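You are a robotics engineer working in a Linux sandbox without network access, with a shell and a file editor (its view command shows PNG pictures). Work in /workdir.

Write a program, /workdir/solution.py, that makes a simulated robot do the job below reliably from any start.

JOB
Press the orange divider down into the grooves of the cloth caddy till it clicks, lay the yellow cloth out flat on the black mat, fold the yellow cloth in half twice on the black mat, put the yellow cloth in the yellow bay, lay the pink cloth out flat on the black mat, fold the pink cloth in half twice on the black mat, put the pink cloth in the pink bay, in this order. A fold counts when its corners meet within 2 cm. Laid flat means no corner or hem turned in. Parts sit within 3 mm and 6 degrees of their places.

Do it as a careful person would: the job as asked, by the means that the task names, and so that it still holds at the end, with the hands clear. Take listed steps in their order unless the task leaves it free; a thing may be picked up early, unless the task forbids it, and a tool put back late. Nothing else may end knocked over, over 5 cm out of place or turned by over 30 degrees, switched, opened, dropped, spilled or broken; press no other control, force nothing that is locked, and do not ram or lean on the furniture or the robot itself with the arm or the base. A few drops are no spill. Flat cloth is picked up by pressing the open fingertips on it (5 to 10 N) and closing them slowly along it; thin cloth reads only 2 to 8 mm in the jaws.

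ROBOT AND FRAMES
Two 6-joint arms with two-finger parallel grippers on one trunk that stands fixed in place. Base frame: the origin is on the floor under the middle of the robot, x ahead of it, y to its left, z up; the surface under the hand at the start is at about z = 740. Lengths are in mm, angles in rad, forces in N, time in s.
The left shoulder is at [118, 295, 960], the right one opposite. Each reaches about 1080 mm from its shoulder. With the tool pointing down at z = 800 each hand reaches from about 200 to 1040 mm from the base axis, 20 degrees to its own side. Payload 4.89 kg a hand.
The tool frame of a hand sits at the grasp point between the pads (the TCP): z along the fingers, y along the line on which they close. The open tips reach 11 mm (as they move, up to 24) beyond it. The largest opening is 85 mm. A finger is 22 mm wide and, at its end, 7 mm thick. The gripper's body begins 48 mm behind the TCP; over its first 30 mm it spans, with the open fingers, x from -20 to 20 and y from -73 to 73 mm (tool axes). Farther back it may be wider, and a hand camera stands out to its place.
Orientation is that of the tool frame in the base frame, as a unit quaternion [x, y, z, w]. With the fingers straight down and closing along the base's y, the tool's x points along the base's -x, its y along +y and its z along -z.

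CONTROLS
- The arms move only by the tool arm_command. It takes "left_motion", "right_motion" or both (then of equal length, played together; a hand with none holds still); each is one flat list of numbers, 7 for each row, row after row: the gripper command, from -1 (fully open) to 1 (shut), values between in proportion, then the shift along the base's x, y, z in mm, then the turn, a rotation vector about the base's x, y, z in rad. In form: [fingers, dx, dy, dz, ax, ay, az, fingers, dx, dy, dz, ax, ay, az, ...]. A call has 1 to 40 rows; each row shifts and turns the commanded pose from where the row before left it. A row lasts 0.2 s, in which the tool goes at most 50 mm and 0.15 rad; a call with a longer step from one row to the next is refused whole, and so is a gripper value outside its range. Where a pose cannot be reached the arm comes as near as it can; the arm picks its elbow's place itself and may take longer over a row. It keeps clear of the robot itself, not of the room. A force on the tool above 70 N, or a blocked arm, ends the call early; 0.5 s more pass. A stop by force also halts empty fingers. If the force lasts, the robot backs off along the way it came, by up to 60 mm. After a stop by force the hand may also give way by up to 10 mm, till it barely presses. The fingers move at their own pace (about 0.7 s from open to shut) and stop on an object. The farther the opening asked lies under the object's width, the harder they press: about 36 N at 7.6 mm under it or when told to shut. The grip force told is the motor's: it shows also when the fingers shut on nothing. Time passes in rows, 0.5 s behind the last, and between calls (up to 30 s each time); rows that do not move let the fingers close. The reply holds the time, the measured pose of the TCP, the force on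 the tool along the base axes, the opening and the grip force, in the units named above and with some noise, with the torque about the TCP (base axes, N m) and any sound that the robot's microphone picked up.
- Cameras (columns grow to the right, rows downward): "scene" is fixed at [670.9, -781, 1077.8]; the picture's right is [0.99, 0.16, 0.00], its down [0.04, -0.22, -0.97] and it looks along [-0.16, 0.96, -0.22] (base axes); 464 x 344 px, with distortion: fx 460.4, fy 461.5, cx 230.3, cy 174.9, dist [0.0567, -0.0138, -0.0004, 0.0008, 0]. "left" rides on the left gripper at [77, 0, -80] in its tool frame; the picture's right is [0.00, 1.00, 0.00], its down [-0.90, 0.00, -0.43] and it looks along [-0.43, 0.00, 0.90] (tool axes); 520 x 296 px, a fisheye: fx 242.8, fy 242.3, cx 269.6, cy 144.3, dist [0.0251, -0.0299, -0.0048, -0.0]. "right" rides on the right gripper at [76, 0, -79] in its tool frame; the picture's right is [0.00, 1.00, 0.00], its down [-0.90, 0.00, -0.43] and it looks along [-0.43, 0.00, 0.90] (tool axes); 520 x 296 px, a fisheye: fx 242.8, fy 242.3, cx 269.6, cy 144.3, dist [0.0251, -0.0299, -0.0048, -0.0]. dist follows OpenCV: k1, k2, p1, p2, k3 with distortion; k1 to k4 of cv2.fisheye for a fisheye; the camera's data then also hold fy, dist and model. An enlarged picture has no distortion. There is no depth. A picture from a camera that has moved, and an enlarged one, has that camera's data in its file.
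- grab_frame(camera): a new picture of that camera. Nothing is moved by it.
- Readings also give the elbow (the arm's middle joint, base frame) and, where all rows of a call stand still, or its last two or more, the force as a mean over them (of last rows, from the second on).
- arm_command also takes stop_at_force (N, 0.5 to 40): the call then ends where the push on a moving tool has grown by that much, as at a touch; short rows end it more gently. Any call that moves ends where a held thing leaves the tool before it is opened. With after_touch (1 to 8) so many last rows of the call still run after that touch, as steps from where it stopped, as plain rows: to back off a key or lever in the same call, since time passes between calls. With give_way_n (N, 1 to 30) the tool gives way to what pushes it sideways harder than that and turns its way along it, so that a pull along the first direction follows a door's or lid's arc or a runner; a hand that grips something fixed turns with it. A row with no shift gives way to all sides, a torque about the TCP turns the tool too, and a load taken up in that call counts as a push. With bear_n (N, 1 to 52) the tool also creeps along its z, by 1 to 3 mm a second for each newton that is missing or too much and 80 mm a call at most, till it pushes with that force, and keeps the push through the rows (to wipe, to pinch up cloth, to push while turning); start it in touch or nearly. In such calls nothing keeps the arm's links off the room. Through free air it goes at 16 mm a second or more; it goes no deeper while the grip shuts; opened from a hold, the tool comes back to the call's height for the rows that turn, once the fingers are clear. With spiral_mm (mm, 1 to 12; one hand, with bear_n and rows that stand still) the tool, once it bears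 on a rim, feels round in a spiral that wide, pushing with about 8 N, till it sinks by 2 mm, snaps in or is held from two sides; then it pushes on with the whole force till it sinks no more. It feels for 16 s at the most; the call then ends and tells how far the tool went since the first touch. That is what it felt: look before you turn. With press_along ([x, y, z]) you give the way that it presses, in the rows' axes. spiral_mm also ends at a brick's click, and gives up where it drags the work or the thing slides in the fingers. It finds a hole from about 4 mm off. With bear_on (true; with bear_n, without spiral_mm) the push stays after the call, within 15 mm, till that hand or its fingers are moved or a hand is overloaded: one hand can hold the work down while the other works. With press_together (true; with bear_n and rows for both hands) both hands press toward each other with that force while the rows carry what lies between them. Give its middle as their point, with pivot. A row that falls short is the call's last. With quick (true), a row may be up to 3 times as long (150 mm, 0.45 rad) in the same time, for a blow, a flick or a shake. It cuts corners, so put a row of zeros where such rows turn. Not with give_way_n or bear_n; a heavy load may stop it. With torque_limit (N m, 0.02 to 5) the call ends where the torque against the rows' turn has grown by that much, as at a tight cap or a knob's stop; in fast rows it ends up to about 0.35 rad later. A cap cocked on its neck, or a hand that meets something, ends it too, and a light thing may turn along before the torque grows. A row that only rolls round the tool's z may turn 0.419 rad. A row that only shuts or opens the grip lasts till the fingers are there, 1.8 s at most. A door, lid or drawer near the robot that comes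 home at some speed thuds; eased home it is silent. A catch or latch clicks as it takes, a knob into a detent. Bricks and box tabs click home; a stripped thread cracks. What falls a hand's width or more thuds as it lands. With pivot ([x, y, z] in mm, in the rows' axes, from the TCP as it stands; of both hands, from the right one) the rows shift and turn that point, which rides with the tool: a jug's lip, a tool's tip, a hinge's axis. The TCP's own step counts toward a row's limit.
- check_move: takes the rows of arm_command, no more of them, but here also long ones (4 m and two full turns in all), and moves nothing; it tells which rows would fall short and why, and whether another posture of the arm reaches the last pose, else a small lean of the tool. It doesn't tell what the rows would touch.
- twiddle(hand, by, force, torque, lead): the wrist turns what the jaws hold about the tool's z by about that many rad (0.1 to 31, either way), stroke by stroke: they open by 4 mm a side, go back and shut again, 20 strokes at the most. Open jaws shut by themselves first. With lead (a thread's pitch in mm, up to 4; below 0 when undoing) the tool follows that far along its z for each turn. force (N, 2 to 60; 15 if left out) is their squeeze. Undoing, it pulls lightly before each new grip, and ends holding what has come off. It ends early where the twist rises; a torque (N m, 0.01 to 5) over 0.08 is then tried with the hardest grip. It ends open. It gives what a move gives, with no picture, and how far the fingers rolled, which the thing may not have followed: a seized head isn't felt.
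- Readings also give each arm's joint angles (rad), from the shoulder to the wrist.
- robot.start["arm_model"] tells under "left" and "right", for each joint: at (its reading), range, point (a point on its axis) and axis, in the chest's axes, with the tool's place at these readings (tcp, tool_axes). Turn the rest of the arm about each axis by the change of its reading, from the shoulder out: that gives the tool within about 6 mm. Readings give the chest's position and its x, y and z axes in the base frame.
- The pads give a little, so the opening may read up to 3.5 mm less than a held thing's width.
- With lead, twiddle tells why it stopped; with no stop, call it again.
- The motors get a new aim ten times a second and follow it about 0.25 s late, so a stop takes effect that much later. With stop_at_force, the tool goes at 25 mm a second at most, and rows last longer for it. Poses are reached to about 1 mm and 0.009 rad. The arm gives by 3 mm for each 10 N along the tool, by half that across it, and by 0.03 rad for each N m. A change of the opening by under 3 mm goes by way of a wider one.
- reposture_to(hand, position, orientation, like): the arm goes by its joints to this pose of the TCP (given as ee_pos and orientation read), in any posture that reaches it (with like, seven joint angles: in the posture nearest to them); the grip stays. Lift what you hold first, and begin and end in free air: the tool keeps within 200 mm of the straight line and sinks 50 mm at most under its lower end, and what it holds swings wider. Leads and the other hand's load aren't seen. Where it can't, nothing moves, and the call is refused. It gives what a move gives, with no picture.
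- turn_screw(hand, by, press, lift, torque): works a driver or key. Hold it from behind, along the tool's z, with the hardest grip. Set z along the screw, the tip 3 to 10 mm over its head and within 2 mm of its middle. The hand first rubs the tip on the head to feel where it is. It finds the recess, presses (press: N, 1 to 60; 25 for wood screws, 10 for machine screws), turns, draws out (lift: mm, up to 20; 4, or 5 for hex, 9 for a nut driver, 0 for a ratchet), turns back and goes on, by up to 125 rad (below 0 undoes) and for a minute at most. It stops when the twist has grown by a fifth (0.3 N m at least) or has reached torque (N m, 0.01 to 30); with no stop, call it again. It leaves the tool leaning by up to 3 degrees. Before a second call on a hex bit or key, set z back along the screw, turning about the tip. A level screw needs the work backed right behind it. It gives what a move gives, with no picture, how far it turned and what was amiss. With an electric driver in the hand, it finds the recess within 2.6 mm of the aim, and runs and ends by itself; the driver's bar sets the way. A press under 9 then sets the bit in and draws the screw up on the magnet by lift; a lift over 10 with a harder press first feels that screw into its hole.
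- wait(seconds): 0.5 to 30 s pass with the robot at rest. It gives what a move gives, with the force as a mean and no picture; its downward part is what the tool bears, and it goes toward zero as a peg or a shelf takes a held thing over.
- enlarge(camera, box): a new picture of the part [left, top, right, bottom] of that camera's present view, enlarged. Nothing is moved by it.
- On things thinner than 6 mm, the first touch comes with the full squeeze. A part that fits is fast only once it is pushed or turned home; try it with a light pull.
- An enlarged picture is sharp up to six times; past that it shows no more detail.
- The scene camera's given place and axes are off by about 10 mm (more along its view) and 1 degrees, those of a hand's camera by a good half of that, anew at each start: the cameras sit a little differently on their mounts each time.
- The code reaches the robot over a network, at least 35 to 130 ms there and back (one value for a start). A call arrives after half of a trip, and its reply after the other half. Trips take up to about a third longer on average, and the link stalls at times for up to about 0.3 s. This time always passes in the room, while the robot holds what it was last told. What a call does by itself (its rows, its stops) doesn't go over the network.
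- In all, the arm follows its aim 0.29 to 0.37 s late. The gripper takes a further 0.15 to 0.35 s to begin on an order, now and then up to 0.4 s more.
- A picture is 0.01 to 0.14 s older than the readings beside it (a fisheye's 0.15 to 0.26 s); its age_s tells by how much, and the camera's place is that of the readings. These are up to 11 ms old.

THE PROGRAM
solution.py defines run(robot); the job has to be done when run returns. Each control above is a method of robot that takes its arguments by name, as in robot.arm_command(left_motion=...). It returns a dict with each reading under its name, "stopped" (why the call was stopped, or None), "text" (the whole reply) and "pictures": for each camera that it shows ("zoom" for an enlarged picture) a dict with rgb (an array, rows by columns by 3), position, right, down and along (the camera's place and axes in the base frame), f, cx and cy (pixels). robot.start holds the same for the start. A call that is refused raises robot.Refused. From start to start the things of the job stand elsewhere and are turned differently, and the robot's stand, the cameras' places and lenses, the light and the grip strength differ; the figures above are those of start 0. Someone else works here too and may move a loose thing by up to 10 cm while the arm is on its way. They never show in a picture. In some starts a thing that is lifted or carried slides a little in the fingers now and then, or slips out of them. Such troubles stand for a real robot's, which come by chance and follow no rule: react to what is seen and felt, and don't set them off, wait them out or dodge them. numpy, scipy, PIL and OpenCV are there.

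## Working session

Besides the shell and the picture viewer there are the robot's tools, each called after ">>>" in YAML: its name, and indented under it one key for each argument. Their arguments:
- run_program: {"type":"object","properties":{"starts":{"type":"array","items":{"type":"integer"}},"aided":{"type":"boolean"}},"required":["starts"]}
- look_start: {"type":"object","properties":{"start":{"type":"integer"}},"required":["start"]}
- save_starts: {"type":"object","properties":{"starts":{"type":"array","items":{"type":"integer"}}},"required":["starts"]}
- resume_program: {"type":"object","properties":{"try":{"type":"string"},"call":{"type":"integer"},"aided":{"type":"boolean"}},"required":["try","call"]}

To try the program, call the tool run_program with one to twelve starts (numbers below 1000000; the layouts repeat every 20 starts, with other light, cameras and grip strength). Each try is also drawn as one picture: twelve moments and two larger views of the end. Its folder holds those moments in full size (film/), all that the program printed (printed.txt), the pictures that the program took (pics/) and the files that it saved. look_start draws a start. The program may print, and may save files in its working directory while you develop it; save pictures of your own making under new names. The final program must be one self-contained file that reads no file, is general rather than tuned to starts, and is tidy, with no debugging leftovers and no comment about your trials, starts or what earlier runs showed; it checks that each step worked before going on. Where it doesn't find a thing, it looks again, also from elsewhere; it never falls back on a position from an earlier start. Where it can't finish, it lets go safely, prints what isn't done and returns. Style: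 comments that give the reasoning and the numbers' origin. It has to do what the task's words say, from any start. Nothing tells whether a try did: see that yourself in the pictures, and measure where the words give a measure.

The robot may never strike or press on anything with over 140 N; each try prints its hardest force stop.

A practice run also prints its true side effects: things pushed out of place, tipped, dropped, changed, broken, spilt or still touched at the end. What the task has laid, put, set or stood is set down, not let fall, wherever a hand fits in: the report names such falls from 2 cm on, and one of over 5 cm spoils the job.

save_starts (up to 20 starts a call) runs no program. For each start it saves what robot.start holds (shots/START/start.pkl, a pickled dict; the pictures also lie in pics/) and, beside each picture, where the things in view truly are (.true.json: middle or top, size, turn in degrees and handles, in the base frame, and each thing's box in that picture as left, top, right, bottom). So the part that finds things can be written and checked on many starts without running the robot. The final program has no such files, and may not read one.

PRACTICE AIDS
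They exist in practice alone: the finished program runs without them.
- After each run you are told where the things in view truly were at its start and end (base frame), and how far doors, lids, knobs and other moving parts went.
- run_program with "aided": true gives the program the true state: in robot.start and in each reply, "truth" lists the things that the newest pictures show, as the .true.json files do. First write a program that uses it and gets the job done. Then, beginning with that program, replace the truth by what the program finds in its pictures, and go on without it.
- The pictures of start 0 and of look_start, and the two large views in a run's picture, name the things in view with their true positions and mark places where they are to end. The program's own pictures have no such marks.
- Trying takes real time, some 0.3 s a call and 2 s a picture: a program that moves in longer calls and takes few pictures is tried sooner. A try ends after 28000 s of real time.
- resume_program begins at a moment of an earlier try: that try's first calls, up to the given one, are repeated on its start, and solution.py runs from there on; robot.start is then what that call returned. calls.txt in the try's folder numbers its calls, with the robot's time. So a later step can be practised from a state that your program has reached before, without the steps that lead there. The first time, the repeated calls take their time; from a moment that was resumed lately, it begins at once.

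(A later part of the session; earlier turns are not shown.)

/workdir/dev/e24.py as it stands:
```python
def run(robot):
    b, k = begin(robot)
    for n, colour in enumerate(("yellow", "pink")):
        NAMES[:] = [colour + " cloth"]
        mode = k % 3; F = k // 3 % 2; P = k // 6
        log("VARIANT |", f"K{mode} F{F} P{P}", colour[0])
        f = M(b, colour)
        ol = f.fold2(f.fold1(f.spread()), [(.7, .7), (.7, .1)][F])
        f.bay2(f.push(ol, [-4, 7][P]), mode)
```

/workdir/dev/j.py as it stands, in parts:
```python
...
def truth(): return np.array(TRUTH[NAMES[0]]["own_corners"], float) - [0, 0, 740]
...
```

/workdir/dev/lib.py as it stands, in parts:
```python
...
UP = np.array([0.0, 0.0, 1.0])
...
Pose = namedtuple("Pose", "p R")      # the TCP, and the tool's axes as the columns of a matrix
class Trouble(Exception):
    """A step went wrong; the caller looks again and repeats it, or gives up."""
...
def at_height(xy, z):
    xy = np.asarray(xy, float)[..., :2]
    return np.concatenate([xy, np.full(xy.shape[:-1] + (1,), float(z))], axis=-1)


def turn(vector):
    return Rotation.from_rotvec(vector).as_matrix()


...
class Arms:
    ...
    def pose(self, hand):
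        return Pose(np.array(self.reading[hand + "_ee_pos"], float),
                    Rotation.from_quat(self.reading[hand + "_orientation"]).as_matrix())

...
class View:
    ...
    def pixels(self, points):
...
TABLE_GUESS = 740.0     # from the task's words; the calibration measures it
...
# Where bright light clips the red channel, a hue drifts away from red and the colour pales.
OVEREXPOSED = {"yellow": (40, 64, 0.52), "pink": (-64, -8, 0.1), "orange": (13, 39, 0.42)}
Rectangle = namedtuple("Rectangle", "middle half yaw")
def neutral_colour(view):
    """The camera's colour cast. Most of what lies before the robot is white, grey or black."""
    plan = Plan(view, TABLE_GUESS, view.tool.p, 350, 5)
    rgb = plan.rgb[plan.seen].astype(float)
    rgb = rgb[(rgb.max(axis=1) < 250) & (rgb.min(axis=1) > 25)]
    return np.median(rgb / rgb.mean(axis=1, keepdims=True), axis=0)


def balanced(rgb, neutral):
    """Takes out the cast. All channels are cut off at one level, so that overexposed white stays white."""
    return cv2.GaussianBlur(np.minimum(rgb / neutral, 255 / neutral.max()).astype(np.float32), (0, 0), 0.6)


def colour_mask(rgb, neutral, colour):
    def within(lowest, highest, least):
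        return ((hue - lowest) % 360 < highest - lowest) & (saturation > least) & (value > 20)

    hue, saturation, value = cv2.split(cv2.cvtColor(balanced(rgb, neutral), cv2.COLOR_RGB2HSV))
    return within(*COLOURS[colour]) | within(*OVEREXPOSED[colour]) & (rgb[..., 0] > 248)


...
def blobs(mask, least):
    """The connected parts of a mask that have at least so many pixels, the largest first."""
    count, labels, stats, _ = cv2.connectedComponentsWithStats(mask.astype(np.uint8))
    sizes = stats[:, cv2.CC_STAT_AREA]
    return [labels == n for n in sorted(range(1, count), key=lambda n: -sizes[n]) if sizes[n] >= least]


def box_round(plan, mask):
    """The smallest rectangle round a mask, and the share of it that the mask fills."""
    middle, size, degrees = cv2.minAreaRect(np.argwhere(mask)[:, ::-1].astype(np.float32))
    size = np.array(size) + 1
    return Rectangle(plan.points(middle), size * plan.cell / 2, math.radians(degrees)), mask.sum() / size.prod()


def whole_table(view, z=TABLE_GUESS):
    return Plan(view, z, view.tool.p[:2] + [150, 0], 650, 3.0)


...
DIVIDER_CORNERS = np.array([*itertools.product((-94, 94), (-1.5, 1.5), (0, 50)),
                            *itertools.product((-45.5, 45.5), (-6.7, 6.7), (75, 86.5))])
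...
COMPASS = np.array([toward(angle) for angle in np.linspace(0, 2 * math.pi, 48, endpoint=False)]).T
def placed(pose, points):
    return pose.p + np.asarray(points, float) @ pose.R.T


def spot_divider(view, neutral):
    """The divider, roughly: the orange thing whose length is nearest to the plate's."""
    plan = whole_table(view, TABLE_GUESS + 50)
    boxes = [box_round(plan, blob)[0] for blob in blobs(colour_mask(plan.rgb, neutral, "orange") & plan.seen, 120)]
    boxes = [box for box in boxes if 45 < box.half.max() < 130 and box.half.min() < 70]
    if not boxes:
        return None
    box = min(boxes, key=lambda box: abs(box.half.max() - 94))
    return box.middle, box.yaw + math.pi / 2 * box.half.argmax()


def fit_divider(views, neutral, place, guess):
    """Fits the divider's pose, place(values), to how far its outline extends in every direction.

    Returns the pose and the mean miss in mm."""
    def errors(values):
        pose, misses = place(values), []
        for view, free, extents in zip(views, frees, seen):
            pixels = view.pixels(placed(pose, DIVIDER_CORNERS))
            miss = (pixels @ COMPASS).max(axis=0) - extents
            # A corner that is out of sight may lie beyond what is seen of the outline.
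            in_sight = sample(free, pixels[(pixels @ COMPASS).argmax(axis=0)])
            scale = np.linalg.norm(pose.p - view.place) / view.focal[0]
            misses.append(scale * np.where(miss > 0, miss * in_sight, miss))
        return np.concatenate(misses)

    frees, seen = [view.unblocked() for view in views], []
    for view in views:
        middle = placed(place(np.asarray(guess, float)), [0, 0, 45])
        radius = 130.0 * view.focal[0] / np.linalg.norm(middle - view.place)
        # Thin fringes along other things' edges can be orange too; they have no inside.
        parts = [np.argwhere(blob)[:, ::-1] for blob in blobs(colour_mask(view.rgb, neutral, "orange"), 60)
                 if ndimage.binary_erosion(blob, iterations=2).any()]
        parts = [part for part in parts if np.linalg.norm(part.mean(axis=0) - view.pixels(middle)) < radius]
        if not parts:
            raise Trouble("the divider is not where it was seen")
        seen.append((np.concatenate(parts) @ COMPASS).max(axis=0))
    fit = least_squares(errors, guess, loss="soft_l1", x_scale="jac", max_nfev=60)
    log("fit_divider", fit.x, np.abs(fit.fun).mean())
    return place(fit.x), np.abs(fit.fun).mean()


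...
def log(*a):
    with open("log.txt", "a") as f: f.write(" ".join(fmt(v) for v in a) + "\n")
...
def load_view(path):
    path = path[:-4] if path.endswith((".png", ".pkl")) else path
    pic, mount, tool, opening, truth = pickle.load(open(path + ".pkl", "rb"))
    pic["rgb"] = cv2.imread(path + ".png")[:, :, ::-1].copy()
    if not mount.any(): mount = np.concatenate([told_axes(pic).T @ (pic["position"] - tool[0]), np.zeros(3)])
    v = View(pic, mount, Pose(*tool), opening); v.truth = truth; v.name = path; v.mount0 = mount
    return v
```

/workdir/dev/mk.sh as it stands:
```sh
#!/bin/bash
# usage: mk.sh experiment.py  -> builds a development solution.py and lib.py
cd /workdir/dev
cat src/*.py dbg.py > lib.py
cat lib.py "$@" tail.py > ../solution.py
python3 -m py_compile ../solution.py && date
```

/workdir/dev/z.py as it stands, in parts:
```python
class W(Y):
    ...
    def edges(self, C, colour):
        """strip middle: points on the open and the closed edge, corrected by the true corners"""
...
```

View /workdir/dev/m.png

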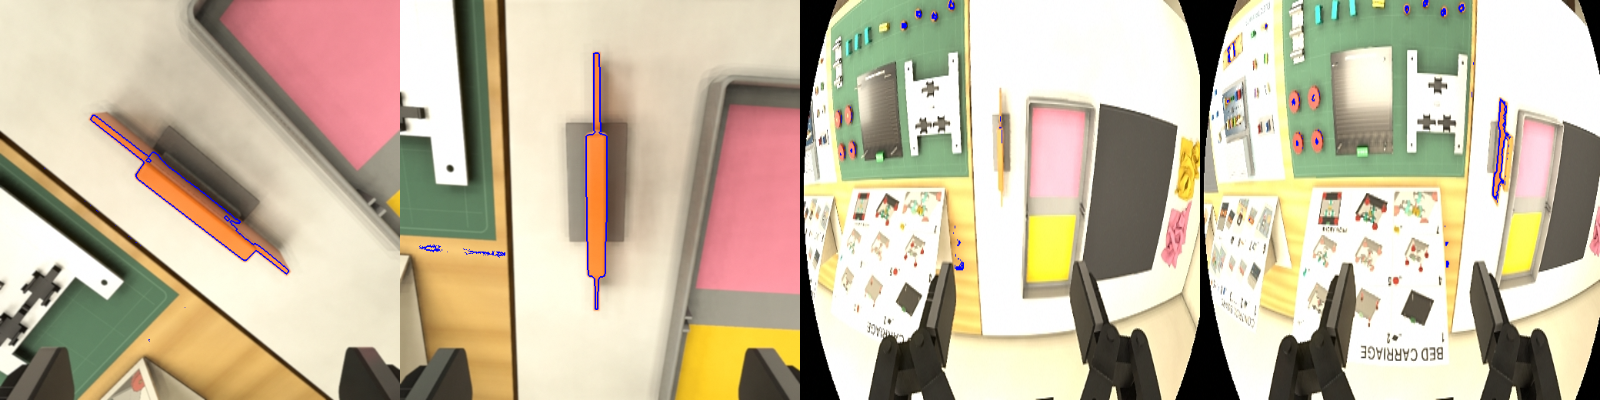

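```bash
cd /workdir/dev; python3 - <<'EOF'
import re
p='src/c_survey.py'; s=open(p).read()
s=s.replace('"orange": (13, 39, 0.42)}','"orange": (13, 52, 0.28)}')
open(p,'w').write(s)
p='src/e_divider.py'; s=open(p).read()
a=s.index('def spot_divider'); b=s.index('def fit_divider')
s=s[:a]+'''def spot_divider(view, neutral):
    """The divider, roughly: of the orange things of about its size the reddest, since wood can look orange too."""
    plan = whole_table(view, TABLE_GUESS + 50)
    hue = cv2.cvtColor(balanced(plan.rgb, neutral), cv2.COLOR_RGB2HSV)[..., 0]
    for blob in sorted(blobs(colour_mask(plan.rgb, neutral, "orange") & plan.seen, 120),
                       key=lambda blob: np.percentile(hue[blob], 20)):
        box, _ = box_round(plan, blob)
        if 60 < box.half.max() < 130 and box.half.min() < 60:
            return box.middle, box.yaw + math.pi / 2 * box.half.argmax()
    return None


'''+s[b:]
a=s.index('        middle = placed(place(np.asarray(guess'); b=s.index('    fit = least_squares(errors, guess')
s=s[:a]+'''        hull = cv2.convexHull(view.pixels(placed(place(np.asarray(guess, float)), DIVIDER_CORNERS)).astype(np.int32))
        expected = cv2.dilate(cv2.fillConvexPoly(np.zeros(view.rgb.shape[:2], np.uint8), hull, 1), np.ones((31, 31))) > 0
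        mask = colour_mask(view.rgb, neutral, "orange")
        # Dilating joins the bar to the plate across their dark edges.
        parts = [blob & mask for blob in blobs(ndimage.binary_dilation(solid(mask), iterations=3), 200)]
        part = max(parts, key=lambda part: np.sum(part & expected), default=~expected)
        if not (part & expected).any():
            raise Trouble("the divider is not where it was seen")
        seen.append((np.argwhere(part)[:, ::-1] @ COMPASS).max(axis=0))
'''.replace('solid(mask)','ndimage.binary_opening(mask)')+s[b:]
open(p,'w').write(s)
EOF
./mk.sh j.py k.py l.py e24.py
cat > t15.py <<'EOF'
from lib import *
import lib, glob
lib.log = lambda *a: None
from multiprocessing import Pool
def one(d):
    L = open(d + '/log.txt').read().split('\n')
    i = [i for i, l in enumerate(L) if l.startswith('fit_divider')]
    if not i: return ''
    n = sum('view v/' in x for x in L[:i[0]])
    V = [load_view(f'{d}/v/{k:03d}_r') for k in (n - 2, n - 1, n)]
    neutral = neutral_colour(load_view(d + '/v/002_r'))
    t = V[0].truth['handled divider']; sp = spot_divider(V[0], neutral)
    if sp is None: return d[-12:] + ' none'
    st = lambda v: Pose(at_height(v[:2], 744.4), turn(v[2] * UP))
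    try: pose, miss = fit_divider(V[1:], neutral, st, [*sp[0], sp[1]])
    except Trouble as e: return d[-12:] + str(e)
    out = f"{d[-3:]} {np.linalg.norm(sp[0] - t['centre'][:2]):.0f} {np.linalg.norm(pose.p[:2] - t['centre'][:2]):.1f} {miss:.1f}"
    if len(i) > 1 and 'upright' not in ''.join(L[i[0]:i[1]]):
        n = sum('view v/' in x for x in L[:i[1]]); v = load_view(f'{d}/v/{n:03d}_l'); neutral = neutral_colour(load_view(d + '/v/001_l'))
        P = Pose(np.array([730, 0, 744.4 + 72]), turn(math.pi / 2 * UP))
        f, miss = fit_divider([v], neutral, lambda x: Pose(placed(P, [x[0], 0, x[1]]), P.R @ turn([0, x[2], 0])), [0., 0, 0])
        out += f" w{np.linalg.norm(placed(f, [0, 0, 44.5]) - v.truth['handled divider']['centre']):.1f} {miss:.1f}"
    return out + ' |'
with Pool(6) as p: print(*p.map(one, [d for r in ('023', '024', '025', '028', '031') for d in sorted(glob.glob(f'/workdir/runs/{r}_*'))]))
EOF
python3 t15.py
```

```text
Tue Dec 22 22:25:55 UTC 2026
t80 5 1.0 0.6 w0.8 0.8 | t81 4 0.4 0.7 w0.3 0.4 | t82 2 0.9 0.6 w1.7 0.9 | /023_start83 none t84 8 0.8 0.8 w0.4 0.7 | t85 4 0.9 0.9 w1.2 1.0 | t86 5 0.9 0.9 w1.2 0.8 | t87 10 0.6 0.8 w4.8 1.5 | t88 5 0.3 0.6 w0.7 0.5 | t89 5 0.6 1.0 w0.4 0.5 | t90 9 0.1 0.9 w1.0 0.4 | t91 12 0.4 0.6 w1.5 0.6 | 100 6 0.3 0.6 w1.2 0.5 | 024_start101 none 102 3 0.2 0.6 w1.4 0.4 | 104 7 0.2 0.9 w1.1 0.3 | 105 5 0.6 0.8 w5.3 0.5 | 106 11 0.8 1.1 w2.6 0.8 | 107 5 0.4 0.5 w1.2 0.4 | 108 6 0.5 0.9 w1.3 0.3 | 109 4 0.5 0.6 w1.1 0.3 | 110 6 0.8 0.5 w0.7 0.5 | 123 4 0.5 0.7 w1.2 0.5 | 131 16 0.3 0.7 w0.2 0.4 | 140 5 0.8 0.8 w0.2 0.5 | 025_start141 none 142 8 0.3 0.6 w5.2 1.2 | 025_start143 none 144 13 0.9 0.8 w1.1 0.5 | 145 2 0.7 0.8 w1.1 0.7 | 146 6 0.2 0.9 w1.8 1.3 |   149 4 1.0 0.5 w0.8 0.4 | 150 9 0.4 1.1 w1.4 0.5 | 151 7 0.6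 0.8 w2.5 1.0 | 147 10 0.3 0.9 | 148 9 0.3 1.0 w1.0 0.4 | 160 10 0.4 1.2 w1.6 0.8 | 161 4 0.2 0.8 w1.1 0.4 | 162 2 0.6 0.7 w0.9 0.7 | 163 3 0.5 0.7 w2.9 0.8 | 164 7 0.6 0.7 w1.1 0.5 | 165 5 0.9 0.9 w2.3 0.5 | 166 4 0.3 0.6 w0.8 0.4 | 169 4 0.6 0.8 w2.1 0.3 | 170 7 0.7 0.8 w3.5 1.2 | 171 9 0.5 1.0 w1.0 0.5 | 180 6 0.5 1.0 | 031_start181 none 182 2 0.7 0.6 w1.5 0.9 | 183 2 0.4 1.0 w1.0 0.5 | 184 6 0.5 0.6 w0.7 0.5 | 185 5 0.8 0.7 w1.3 0.3 | 186 4 0.2 0.6 w3.2 0.7 | 187 9 0.3 0.7 w1.2 0.5 | 188 7 0.4 0.9 w1.1 0.9 | 189 5 0.9 0.9 w1.6 0.8 | 190 9 0.4 1.0 w3.6 0.9 | 191 9 0.4 0.8 |
```

```bash
cd /workdir/dev; sed -i 's/if 60 < box.half.max() < 130 and box.half.min() < 60:/if 40 < box.half.max() < 130 and box.half.min() < 60:      # seen edge on, only the bar shows/' src/e_divider.py; ./mk.sh j.py k.py l.py e24.py; python3 t15.py | tr '|' '\n' | awk '$2>14 || $3>1.0 || /none/'
```

```text
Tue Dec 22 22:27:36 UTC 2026
 t83 48 0.8 1.2 w3.5 1.2 
 101 16 0.8 0.6 w1.5 0.8 
 131 16 0.3 0.7 w0.2 0.4 
 141 16 0.3 0.9 w1.2 0.5 
 143 17 0.3 1.0 w1.4 1.0 
 181 18 0.7 0.7 w1.8 0.8 
```

>>> run_program:
  starts: [200,201,202,203,204,205,206,147,208,209,210,211]
  aided: true

```text
start 200: the program ran to its end; ended at 620 s after 405 calls; force stops 0; side effects: none; picture: runs/033_start200/film.png
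truly, at the start (base frame, mm): handled divider middle [620.0, -181.0, 788.0], turned 3.0 degrees; yellow cloth middle [630.0, 671.0, 755.0], its own corners [[554.0, 775.0, 747.0], [553.0, 568.0, 744.0], [705.0, 582.0, 741.0], [712.0, 776.0, 741.0]], 36% lying open; black mat top [730.0, 330.0, 740.0], turned 90.0 degrees; yellow bay top [828.0, 0.0, 744.0], turned 90.0 degrees; pink cloth middle [831.0, 671.0, 754.0], its own corners [[723.0, 769.0, 743.0], [744.0, 579.0, 741.0], [886.0, 574.0, 741.0], [900.0, 764.0, 741.0]], 37% lying open; pink bay top [632.0, 0.0, 744.0], turned 90.0 degrees; cloth caddy middle [730.0, 0.0, 760.0], turned -90.0 degrees; divider stand middle [620.0, -181.0, 751.0], turned 3.0 degrees
truly, at the end (base frame, mm): handled divider middle [731.0, -1.0, 789.0], turned 90.0 degrees; yellow cloth middle [839.0, 3.0, 756.0], its own corners [[895.0, 82.0, 745.0], [898.0, 75.0, 746.0], [904.0, 66.0, 745.0], [907.0, 68.0, 745.0]], 23% lying open; black mat top [730.0, 330.0, 740.0], turned 90.0 degrees; yellow bay top [829.0, -1.0, 744.0], turned 90.0 degrees; pink cloth middle [623.0, 8.0, 756.0], its own corners [[538.0, 61.0, 746.0], [543.0, 60.0, 751.0], [555.0, 74.0, 745.0], [551.0, 76.0, 745.0]], 21% lying open; pink bay top [633.0, -1.0, 744.0], turned 90.0 degrees; cloth caddy middle [731.0, -1.0, 760.0], turned -90.0 degrees; divider stand middle [620.0, -181.0, 751.0], turned 3.0 degrees; silicone spacer middle [380.0, -305.0, 749.0], turned -90.0 degrees; silicone spacer middle [392.0, -355.0, 749.0], turned -90.0 degrees; carriage plate middle [540.0, -370.0, 762.0], turned -90.0 degrees; silicone spacer middle [380.0, -405.0, 749.0], turned -90.0 degrees; silicone spacer middle [392.0, -455.0, 749.0], turned -90.0 degrees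; belt clamp middle [380.0, -530.0, 749.0], turned -96.0 degrees

start 201: the program ran to its end; ended at 603 s after 405 calls; force stops 0; side effects: none; picture: runs/033_start201/film.png
truly, at the start (base frame, mm): handled divider middle [673.0, -190.0, 788.0], turned 20.0 degrees; yellow cloth middle [630.0, 671.0, 755.0], its own corners [[554.0, 775.0, 747.0], [554.0, 568.0, 744.0], [705.0, 582.0, 741.0], [712.0, 776.0, 741.0]], 36% lying open; black mat top [730.0, 330.0, 740.0], turned 90.0 degrees; yellow bay top [828.0, 0.0, 744.0], turned 90.0 degrees; pink cloth middle [831.0, 671.0, 754.0], its own corners [[723.0, 769.0, 743.0], [744.0, 578.0, 741.0], [887.0, 573.0, 741.0], [900.0, 764.0, 741.0]], 37% lying open; pink bay top [632.0, 0.0, 744.0], turned 90.0 degrees; cloth caddy middle [730.0, 0.0, 760.0], turned -90.0 degrees
truly, at the end (base frame, mm): handled divider middle [732.0, 0.0, 789.0], turned 91.0 degrees; yellow cloth middle [835.0, 11.0, 755.0], its own corners [[892.0, 93.0, 745.0], [898.0, 89.0, 748.0], [902.0, 80.0, 750.0], [903.0, 80.0, 758.0]], 22% lying open; black mat top [730.0, 330.0, 740.0], turned 90.0 degrees; yellow bay top [830.0, 1.0, 744.0], turned 91.0 degrees; pink cloth middle [628.0, 5.0, 750.0], its own corners [[548.0, 73.0, 745.0], [557.0, 77.0, 747.0], [559.0, 78.0, 749.0], [554.0, 69.0, 757.0]], 27% lying open; pink bay top [634.0, -1.0, 744.0], turned 91.0 degrees; cloth caddy middle [732.0, 0.0, 760.0], turned -89.0 degrees; divider stand middle [673.0, -189.0, 751.0], turned 21.0 degrees; silicone spacer middle [380.0, -305.0, 749.0], turned -90.0 degrees; silicone spacer middle [392.0, -355.0, 749.0], turned -90.0 degrees; carriage plate middle [540.0, -370.0, 762.0], turned -90.0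 degrees; silicone spacer middle [380.0, -405.0, 749.0], turned -90.0 degrees; silicone spacer middle [392.0, -455.0, 749.0], turned -90.0 degrees; belt clamp middle [380.0, -530.0, 749.0], turned -96.0 degrees

start 202: the program ran to its end; ended at 590 s after 397 calls; force stops 0; side effects: none; picture: runs/033_start202/film.png
truly, at the start (base frame, mm): handled divider middle [620.0, -190.0, 788.0], turned 12.0 degrees; yellow cloth middle [630.0, 671.0, 755.0], its own corners [[554.0, 775.0, 747.0], [553.0, 568.0, 744.0], [705.0, 582.0, 741.0], [712.0, 776.0, 741.0]], 36% lying open; black mat top [730.0, 330.0, 740.0], turned 90.0 degrees; yellow bay top [828.0, 0.0, 744.0], turned 90.0 degrees; pink cloth middle [831.0, 671.0, 754.0], its own corners [[723.0, 769.0, 743.0], [744.0, 579.0, 741.0], [886.0, 574.0, 741.0], [900.0, 764.0, 741.0]], 37% lying open; pink bay top [632.0, 0.0, 744.0], turned 90.0 degrees; cloth caddy middle [730.0, 0.0, 760.0], turned -90.0 degrees; divider stand middle [620.0, -190.0, 751.0], turned 12.0 degrees
truly, at the end (base frame, mm): handled divider middle [732.0, 1.0, 789.0], turned 90.0 degrees; yellow cloth middle [839.0, 5.0, 750.0], its own corners [[893.0, 73.0, 745.0], [897.0, 69.0, 747.0], [897.0, 59.0, 748.0], [898.0, 69.0, 749.0]], 26% lying open; black mat top [730.0, 330.0, 740.0], turned 90.0 degrees; yellow bay top [830.0, 1.0, 744.0], turned 90.0 degrees; pink cloth middle [622.0, 9.0, 751.0], its own corners [[543.0, 73.0, 746.0], [565.0, 73.0, 747.0], [567.0, 74.0, 748.0], [558.0, 76.0, 751.0]], 26% lying open; pink bay top [634.0, 1.0, 744.0], turned 90.0 degrees; cloth caddy middle [732.0, 1.0, 760.0], turned -90.0 degrees; divider stand middle [620.0, -190.0, 751.0], turned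 12.0 degrees; silicone spacer middle [380.0, -305.0, 749.0], turned -90.0 degrees; silicone spacer middle [392.0, -355.0, 749.0], turned -90.0 degrees; carriage plate middle [540.0, -370.0, 762.0], turned -90.0 degrees; silicone spacer middle [380.0, -405.0, 749.0], turned -90.0 degrees; silicone spacer middle [392.0, -455.0, 749.0], turned -90.0 degrees; belt clamp middle [380.0, -530.0, 749.0], turned -96.0 degrees

start 203: the program ran to its end; ended at 659 s after 448 calls; force stops 0; side effects: none; picture: runs/033_start203/film.png
truly, at the start (base frame, mm): handled divider middle [780.0, -194.0, 788.0], turned 11.0 degrees; yellow cloth middle [630.0, 671.0, 755.0], its own corners [[554.0, 775.0, 747.0], [554.0, 568.0, 744.0], [705.0, 582.0, 741.0], [712.0, 776.0, 741.0]], 36% lying open; black mat top [730.0, 330.0, 740.0], turned 90.0 degrees; yellow bay top [828.0, 0.0, 744.0], turned 90.0 degrees; pink cloth middle [831.0, 671.0, 754.0], its own corners [[723.0, 769.0, 743.0], [744.0, 578.0, 741.0], [887.0, 573.0, 741.0], [900.0, 764.0, 741.0]], 37% lying open; pink bay top [632.0, 0.0, 744.0], turned 90.0 degrees; cloth caddy middle [730.0, 0.0, 760.0], turned -90.0 degrees; divider stand middle [780.0, -194.0, 751.0], turned 11.0 degrees
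truly, at the end (base frame, mm): handled divider middle [731.0, 3.0, 789.0], turned 90.0 degrees; yellow cloth middle [831.0, 4.0, 755.0], its own corners [[887.0, 80.0, 745.0], [892.0, 73.0, 746.0], [899.0, 65.0, 745.0], [903.0, 66.0, 745.0]], 24% lying open; black mat top [730.0, 330.0, 740.0], turned 90.0 degrees; yellow bay top [829.0, 3.0, 744.0], turned 90.0 degrees; pink cloth middle [631.0, 13.0, 754.0], its own corners [[550.0, 62.0, 745.0], [556.0, 66.0, 746.0], [560.0, 70.0, 746.0], [560.0, 74.0, 747.0]], 25% lying open; pink bay top [633.0, 3.0, 744.0], turned 90.0 degrees; cloth caddy middle [731.0, 3.0, 760.0], turned -90.0 degrees; silicone spacer middle [380.0, -305.0, 749.0], turned -90.0 degrees; divider stand middle [780.0, -194.0, 751.0], turned 11.0 degrees; silicone spacer middle [392.0, -355.0, 749.0], turned -90.0 degrees; carriage plate middle [540.0, -370.0, 762.0], turned -90.0 degrees; silicone spacer middle [380.0, -405.0, 749.0], turned -90.0 degrees; silicone spacer middle [392.0, -455.0, 749.0], turned -90.0 degrees; belt clamp middle [380.0, -530.0, 749.0], turned -96.0 degrees

start 204: the program ran to its end; ended at 640 s after 444 calls; force stops 0; side effects: none; picture: runs/033_start204/film.png
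truly, at the start (base frame, mm): handled divider middle [726.0, -194.0, 788.0], turned -13.0 degrees; yellow cloth middle [630.0, 671.0, 755.0], its own corners [[554.0, 775.0, 747.0], [553.0, 568.0, 744.0], [705.0, 582.0, 741.0], [712.0, 776.0, 741.0]], 36% lying open; black mat top [730.0, 330.0, 740.0], turned 90.0 degrees; yellow bay top [828.0, 0.0, 744.0], turned 90.0 degrees; pink cloth middle [831.0, 671.0, 754.0], its own corners [[723.0, 769.0, 743.0], [744.0, 579.0, 741.0], [886.0, 574.0, 741.0], [900.0, 764.0, 741.0]], 37% lying open; pink bay top [632.0, 0.0, 744.0], turned 90.0 degrees; cloth caddy middle [730.0, 0.0, 760.0], turned -90.0 degrees; divider stand middle [726.0, -194.0, 751.0], turned -13.0 degrees
truly, at the end (base frame, mm): handled divider middle [732.0, 1.0, 789.0], turned 91.0 degrees; yellow cloth middle [831.0, 16.0, 756.0], its own corners [[896.0, 94.0, 745.0], [903.0, 81.0, 755.0], [902.0, 79.0, 761.0], [894.0, 86.0, 769.0]], 23% lying open; black mat top [730.0, 330.0, 740.0], turned 90.0 degrees; yellow bay top [830.0, 2.0, 744.0], turned 90.0 degrees; pink cloth middle [633.0, 10.0, 751.0], its own corners [[554.0, 79.0, 749.0], [560.0, 72.0, 757.0], [567.0, 81.0, 759.0], [564.0, 75.0, 771.0]], 25% lying open; pink bay top [634.0, 1.0, 744.0], turned 90.0 degrees; cloth caddy middle [732.0, 1.0, 760.0], turned -90.0 degrees; divider stand middle [726.0, -194.0, 751.0], turned -13.0 degrees; silicone spacer middle [380.0, -305.0, 749.0], turned -90.0 degrees; silicone spacer middle [392.0, -355.0, 749.0], turned -90.0 degrees; carriage plate middle [540.0, -370.0, 762.0], turned -90.0 degrees; silicone spacer middle [380.0, -405.0, 749.0], turned -90.0 degrees; silicone spacer middle [392.0, -455.0, 749.0], turned -90.0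 degrees; belt clamp middle [380.0, -530.0, 749.0], turned -96.0 degrees

start 205: the program ran to its end; ended at 627 s after 432 calls; force stops 0; side effects: none; picture: runs/033_start205/film.png
truly, at the start (base frame, mm): handled divider middle [632.0, -184.0, 788.0], turned 22.0 degrees; yellow cloth middle [630.0, 671.0, 755.0], its own corners [[554.0, 775.0, 747.0], [554.0, 568.0, 744.0], [705.0, 582.0, 741.0], [712.0, 776.0, 741.0]], 36% lying open; black mat top [730.0, 330.0, 740.0], turned 90.0 degrees; yellow bay top [828.0, 0.0, 744.0], turned 90.0 degrees; pink cloth middle [831.0, 671.0, 754.0], its own corners [[723.0, 769.0, 743.0], [744.0, 578.0, 741.0], [887.0, 573.0, 741.0], [900.0, 764.0, 741.0]], 37% lying open; pink bay top [632.0, 0.0, 744.0], turned 90.0 degrees; cloth caddy middle [730.0, 0.0, 760.0], turned -90.0 degrees; divider stand middle [632.0, -184.0, 751.0], turned 22.0 degrees; silicone spacer middle [380.0, -305.0, 749.0], turned -90.0 degrees
truly, at the end (base frame, mm): handled divider middle [731.0, 0.0, 789.0], turned 90.0 degrees; yellow cloth middle [838.0, 11.0, 749.0], its own corners [[901.0, 88.0, 745.0], [903.0, 78.0, 748.0], [902.0, 66.0, 749.0], [899.0, 77.0, 753.0]], 26% lying open; black mat top [730.0, 330.0, 740.0], turned 90.0 degrees; yellow bay top [829.0, 0.0, 744.0], turned 90.0 degrees; pink cloth middle [619.0, 8.0, 753.0], its own corners [[562.0, 92.0, 745.0], [576.0, 41.0, 746.0], [577.0, 49.0, 746.0], [565.0, 60.0, 747.0]], 26% lying open; pink bay top [633.0, 0.0, 744.0], turned 90.0 degrees; cloth caddy middle [731.0, 0.0, 760.0], turned -90.0 degrees; divider stand middle [632.0, -183.0, 751.0], turned 22.0 degrees; silicone spacer middle [380.0, -305.0, 749.0], turned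 -90.0 degrees; silicone spacer middle [392.0, -355.0, 749.0], turned -90.0 degrees; carriage plate middle [540.0, -370.0, 762.0], turned -90.0 degrees; silicone spacer middle [380.0, -405.0, 749.0], turned -90.0 degrees; silicone spacer middle [392.0, -455.0, 749.0], turned -90.0 degrees; belt clamp middle [380.0, -530.0, 749.0], turned -96.0 degrees

start 206: the program ran to its end; ended at 595 s after 388 calls; force stops 0; side effects: none; picture: runs/033_start206/film.png
truly, at the start (base frame, mm): handled divider middle [607.0, -171.0, 788.0], turned -6.0 degrees; yellow cloth middle [630.0, 671.0, 755.0], its own corners [[554.0, 775.0, 747.0], [554.0, 568.0, 744.0], [705.0, 582.0, 741.0], [712.0, 776.0, 741.0]], 36% lying open; black mat top [730.0, 330.0, 740.0], turned 90.0 degrees; yellow bay top [828.0, 0.0, 744.0], turned 90.0 degrees; pink cloth middle [831.0, 671.0, 754.0], its own corners [[723.0, 769.0, 743.0], [744.0, 578.0, 741.0], [887.0, 573.0, 741.0], [900.0, 764.0, 741.0]], 37% lying open; pink bay top [632.0, 0.0, 744.0], turned 90.0 degrees; cloth caddy middle [730.0, 0.0, 760.0], turned -90.0 degrees; divider stand middle [607.0, -171.0, 751.0], turned -6.0 degrees
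truly, at the end (base frame, mm): handled divider middle [731.0, 0.0, 789.0], turned 90.0 degrees; yellow cloth middle [832.0, -2.0, 754.0], its own corners [[900.0, 69.0, 745.0], [907.0, 60.0, 750.0], [906.0, 62.0, 752.0], [902.0, 68.0, 753.0]], 26% lying open; black mat top [730.0, 330.0, 740.0], turned 90.0 degrees; yellow bay top [829.0, 0.0, 744.0], turned 90.0 degrees; pink cloth middle [630.0, 3.0, 755.0], its own corners [[552.0, 63.0, 745.0], [557.0, 64.0, 748.0], [558.0, 69.0, 748.0], [557.0, 72.0, 749.0]], 22% lying open; pink bay top [633.0, 0.0, 744.0], turned 90.0 degrees; cloth caddy middle [731.0, 0.0, 760.0], turned -90.0 degrees; divider stand middle [607.0, -171.0, 751.0], turned -6.0 degrees; silicone spacer middle [380.0, -305.0, 749.0], turned -90.0 degrees; silicone spacer middle [392.0, -355.0, 749.0], turned -90.0 degrees; carriage plate middle [540.0, -370.0, 762.0], turned -90.0 degrees; silicone spacer middle [380.0, -405.0, 749.0], turned -90.0 degrees; silicone spacer middle [392.0, -455.0, 749.0], turned -90.0 degrees; belt clamp middle [380.0, -530.0, 749.0], turned -96.0 degrees

start 147: the program ran to its end; ended at 634 s after 446 calls; force stops 0; side effects: none; picture: runs/033_start147/film.png
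truly, at the start (base frame, mm): handled divider middle [612.0, -170.0, 788.0], turned 1.0 degrees; yellow cloth middle [630.0, 671.0, 755.0], its own corners [[554.0, 775.0, 747.0], [554.0, 568.0, 744.0], [705.0, 582.0, 741.0], [712.0, 776.0, 741.0]], 36% lying open; black mat top [730.0, 330.0, 740.0], turned 90.0 degrees; yellow bay top [828.0, 0.0, 744.0], turned 90.0 degrees; pink cloth middle [831.0, 671.0, 754.0], its own corners [[723.0, 769.0, 743.0], [744.0, 578.0, 741.0], [887.0, 573.0, 741.0], [900.0, 764.0, 741.0]], 37% lying open; pink bay top [632.0, 0.0, 744.0], turned 90.0 degrees; cloth caddy middle [730.0, 0.0, 760.0], turned -90.0 degrees; divider stand middle [612.0, -170.0, 751.0], turned 1.0 degrees; silicone spacer middle [380.0, -305.0, 749.0], turned -90.0 degrees
truly, at the end (base frame, mm): handled divider middle [730.0, 0.0, 789.0], turned 90.0 degrees; yellow cloth middle [833.0, 9.0, 754.0], its own corners [[902.0, 89.0, 746.0], [897.0, 84.0, 749.0], [903.0, 78.0, 765.0], [900.0, 76.0, 766.0]], 25% lying open; black mat top [730.0, 330.0, 740.0], turned 90.0 degrees; yellow bay top [828.0, 0.0, 744.0], turned 90.0 degrees; pink cloth middle [632.0, 8.0, 751.0], its own corners [[550.0, 75.0, 745.0], [561.0, 80.0, 747.0], [566.0, 80.0, 748.0], [559.0, 70.0, 753.0]], 27% lying open; pink bay top [632.0, 0.0, 744.0], turned 90.0 degrees; cloth caddy middle [730.0, 0.0, 760.0], turned -90.0 degrees; divider stand middle [612.0, -170.0, 751.0], turned 1.0 degrees; silicone spacer middle [380.0, -305.0, 749.0], turned -90.0 degrees; silicone spacer middle [392.0, -355.0, 749.0], turned -90.0 degrees; carriage plate middle [540.0, -370.0, 762.0], turned -90.0 degrees; silicone spacer middle [380.0, -405.0, 749.0], turned -90.0 degrees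; silicone spacer middle [392.0, -455.0, 749.0], turned -90.0 degrees; belt clamp middle [380.0, -530.0, 749.0], turned -96.0 degrees

start 208: the program ran to its end; ended at 632 s after 432 calls; force stops 0; side effects: none; picture: runs/033_start208/film.png
truly, at the start (base frame, mm): handled divider middle [648.0, -204.0, 788.0], turned -6.0 degrees; yellow cloth middle [630.0, 671.0, 755.0], its own corners [[554.0, 775.0, 747.0], [554.0, 568.0, 744.0], [705.0, 582.0, 741.0], [712.0, 776.0, 741.0]], 36% lying open; black mat top [730.0, 330.0, 740.0], turned 90.0 degrees; yellow bay top [828.0, 0.0, 744.0], turned 90.0 degrees; pink cloth middle [831.0, 671.0, 754.0], its own corners [[723.0, 769.0, 743.0], [744.0, 578.0, 741.0], [887.0, 573.0, 741.0], [900.0, 764.0, 741.0]], 37% lying open; pink bay top [632.0, 0.0, 744.0], turned 90.0 degrees; cloth caddy middle [730.0, 0.0, 760.0], turned -90.0 degrees; divider stand middle [648.0, -204.0, 751.0], turned -6.0 degrees
truly, at the end (base frame, mm): handled divider middle [730.0, 1.0, 789.0], turned 90.0 degrees; yellow cloth middle [845.0, 17.0, 749.0], its own corners [[906.0, 89.0, 745.0], [909.0, 76.0, 748.0], [914.0, 65.0, 749.0], [911.0, 71.0, 752.0]], 27% lying open; black mat top [730.0, 330.0, 740.0], turned 90.0 degrees; yellow bay top [828.0, 1.0, 744.0], turned 90.0 degrees; pink cloth middle [618.0, 19.0, 753.0], its own corners [[540.0, 77.0, 745.0], [555.0, 77.0, 748.0], [565.0, 77.0, 748.0], [555.0, 74.0, 750.0]], 24% lying open; pink bay top [632.0, 1.0, 744.0], turned 90.0 degrees; cloth caddy middle [730.0, 1.0, 760.0], turned -90.0 degrees; divider stand middle [648.0, -204.0, 751.0], turned -6.0 degrees; silicone spacer middle [380.0, -305.0, 749.0], turned -90.0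 degrees; silicone spacer middle [392.0, -355.0, 749.0], turned -90.0 degrees; carriage plate middle [540.0, -370.0, 762.0], turned -90.0 degrees; carriage rest middle [540.0, -370.0, 747.0], turned -90.0 degrees; silicone spacer middle [380.0, -405.0, 749.0], turned -90.0 degrees; silicone spacer middle [392.0, -455.0, 749.0], turned -90.0 degrees; belt clamp middle [380.0, -530.0, 749.0], turned -96.0 degrees

start 209: the program ran to its end; ended at 653 s after 451 calls; force stops 0; side effects: none; picture: runs/033_start209/film.png
truly, at the start (base frame, mm): handled divider middle [644.0, -167.0, 788.0], turned -18.0 degrees; yellow cloth middle [630.0, 671.0, 755.0], its own corners [[554.0, 775.0, 747.0], [553.0, 568.0, 744.0], [705.0, 582.0, 741.0], [712.0, 776.0, 741.0]], 36% lying open; black mat top [730.0, 330.0, 740.0], turned 90.0 degrees; yellow bay top [828.0, 0.0, 744.0], turned 90.0 degrees; pink cloth middle [831.0, 671.0, 754.0], its own corners [[723.0, 769.0, 743.0], [744.0, 579.0, 741.0], [886.0, 574.0, 741.0], [900.0, 764.0, 741.0]], 37% lying open; pink bay top [632.0, 0.0, 744.0], turned 90.0 degrees; cloth caddy middle [730.0, 0.0, 760.0], turned -90.0 degrees; divider stand middle [644.0, -167.0, 751.0], turned -18.0 degrees
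truly, at the end (base frame, mm): handled divider middle [731.0, 1.0, 789.0], turned 90.0 degrees; yellow cloth middle [835.0, 3.0, 756.0], its own corners [[898.0, 78.0, 745.0], [905.0, 70.0, 745.0], [907.0, 60.0, 745.0], [906.0, 69.0, 748.0]], 24% lying open; black mat top [730.0, 330.0, 740.0], turned 90.0 degrees; yellow bay top [829.0, 1.0, 744.0], turned 90.0 degrees; pink cloth middle [633.0, 12.0, 753.0], its own corners [[558.0, 79.0, 745.0], [569.0, 87.0, 746.0], [572.0, 86.0, 748.0], [565.0, 82.0, 757.0]], 25% lying open; pink bay top [633.0, 1.0, 744.0], turned 90.0 degrees; cloth caddy middle [731.0, 1.0, 760.0], turned -90.0 degrees; divider stand middle [644.0, -167.0, 751.0], turned -18.0 degrees; silicone spacer middle [380.0, -305.0, 749.0], turned -90.0 degrees; silicone spacer middle [392.0, -355.0, 749.0], turned -90.0 degrees; carriage plate middle [540.0, -370.0, 762.0], turned -90.0 degrees; silicone spacer middle [380.0, -405.0, 749.0], turned -90.0 degrees; silicone spacer middle [392.0, -455.0, 749.0], turned -90.0 degrees; belt clamp middle [380.0, -530.0, 749.0], turned -96.0 degrees

start 210: the program ran to its end; ended at 571 s after 397 calls; force stops 0; side effects: none; picture: runs/033_start210/film.png
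truly, at the start (base frame, mm): handled divider middle [707.0, -206.0, 788.0], turned -4.0 degrees; yellow cloth middle [630.0, 671.0, 755.0], its own corners [[554.0, 775.0, 747.0], [553.0, 568.0, 744.0], [705.0, 582.0, 741.0], [712.0, 776.0, 741.0]], 36% lying open; black mat top [730.0, 330.0, 740.0], turned 90.0 degrees; yellow bay top [828.0, 0.0, 744.0], turned 90.0 degrees; pink cloth middle [831.0, 671.0, 754.0], its own corners [[723.0, 769.0, 743.0], [744.0, 579.0, 741.0], [886.0, 574.0, 741.0], [900.0, 764.0, 741.0]], 37% lying open; pink bay top [632.0, 0.0, 744.0], turned 90.0 degrees; cloth caddy middle [730.0, 0.0, 760.0], turned -90.0 degrees; divider stand middle [707.0, -206.0, 751.0], turned -4.0 degrees
truly, at the end (base frame, mm): handled divider middle [731.0, 0.0, 789.0], turned 90.0 degrees; yellow cloth middle [836.0, 8.0, 757.0], its own corners [[896.0, 89.0, 747.0], [901.0, 84.0, 753.0], [905.0, 76.0, 755.0], [902.0, 77.0, 762.0]], 22% lying open; black mat top [730.0, 330.0, 740.0], turned 90.0 degrees; yellow bay top [829.0, 0.0, 744.0], turned 90.0 degrees; pink cloth middle [631.0, 17.0, 760.0], its own corners [[552.0, 76.0, 755.0], [560.0, 77.0, 757.0], [564.0, 87.0, 759.0], [563.0, 82.0, 766.0]], 20% lying open; pink bay top [633.0, 0.0, 744.0], turned 90.0 degrees; cloth caddy middle [731.0, 0.0, 760.0], turned -90.0 degrees; silicone spacer middle [380.0, -305.0, 749.0], turned -90.0 degrees; divider stand middle [707.0, -206.0, 751.0], turned -4.0 degrees; silicone spacer middle [392.0, -355.0, 749.0], turned -90.0 degrees; carriage plate middle [540.0, -370.0, 762.0], turned -90.0 degrees; silicone spacer middle [380.0, -405.0, 749.0], turned -90.0 degrees; silicone spacer middle [392.0, -455.0, 749.0], turned -90.0 degrees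; belt clamp middle [380.0, -530.0, 749.0], turned -96.0 degrees

start 211: the program ran to its end; ended at 588 s after 414 calls; force stops 0; side effects: none; picture: runs/033_start211/film.png
truly, at the start (base frame, mm): handled divider middle [750.0, -177.0, 788.0], turned -26.0 degrees; yellow cloth middle [630.0, 671.0, 755.0], its own corners [[554.0, 775.0, 747.0], [554.0, 568.0, 744.0], [705.0, 582.0, 741.0], [712.0, 776.0, 741.0]], 36% lying open; black mat top [730.0, 330.0, 740.0], turned 90.0 degrees; yellow bay top [828.0, 0.0, 744.0], turned 90.0 degrees; pink cloth middle [831.0, 671.0, 754.0], its own corners [[723.0, 769.0, 743.0], [744.0, 578.0, 741.0], [887.0, 573.0, 741.0], [900.0, 764.0, 741.0]], 37% lying open; pink bay top [632.0, 0.0, 744.0], turned 90.0 degrees; cloth caddy middle [730.0, 0.0, 760.0], turned -90.0 degrees; divider stand middle [750.0, -177.0, 751.0], turned -26.0 degrees
truly, at the end (base frame, mm): handled divider middle [731.0, 0.0, 789.0], turned 90.0 degrees; yellow cloth middle [847.0, 10.0, 752.0], its own corners [[850.0, 71.0, 745.0], [859.0, 46.0, 745.0], [866.0, 37.0, 745.0], [908.0, 57.0, 745.0]], 25% lying open; black mat top [730.0, 330.0, 740.0], turned 90.0 degrees; yellow bay top [829.0, 0.0, 744.0], turned 90.0 degrees; pink cloth middle [624.0, 8.0, 753.0], its own corners [[560.0, 55.0, 745.0], [594.0, 51.0, 747.0], [605.0, 36.0, 753.0], [589.0, 50.0, 747.0]], 24% lying open; pink bay top [633.0, 0.0, 744.0], turned 90.0 degrees; cloth caddy middle [731.0, 0.0, 760.0], turned -90.0 degrees; divider stand middle [750.0, -177.0, 751.0], turned -26.0 degrees; silicone spacer middle [380.0, -305.0, 749.0], turned -90.0 degrees; silicone spacer middle [392.0, -355.0, 749.0], turned -90.0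 degrees; carriage plate middle [540.0, -370.0, 762.0], turned -90.0 degrees; silicone spacer middle [380.0, -405.0, 749.0], turned -90.0 degrees; silicone spacer middle [392.0, -455.0, 749.0], turned -90.0 degrees; belt clamp middle [380.0, -530.0, 749.0], turned -96.0 degrees
```

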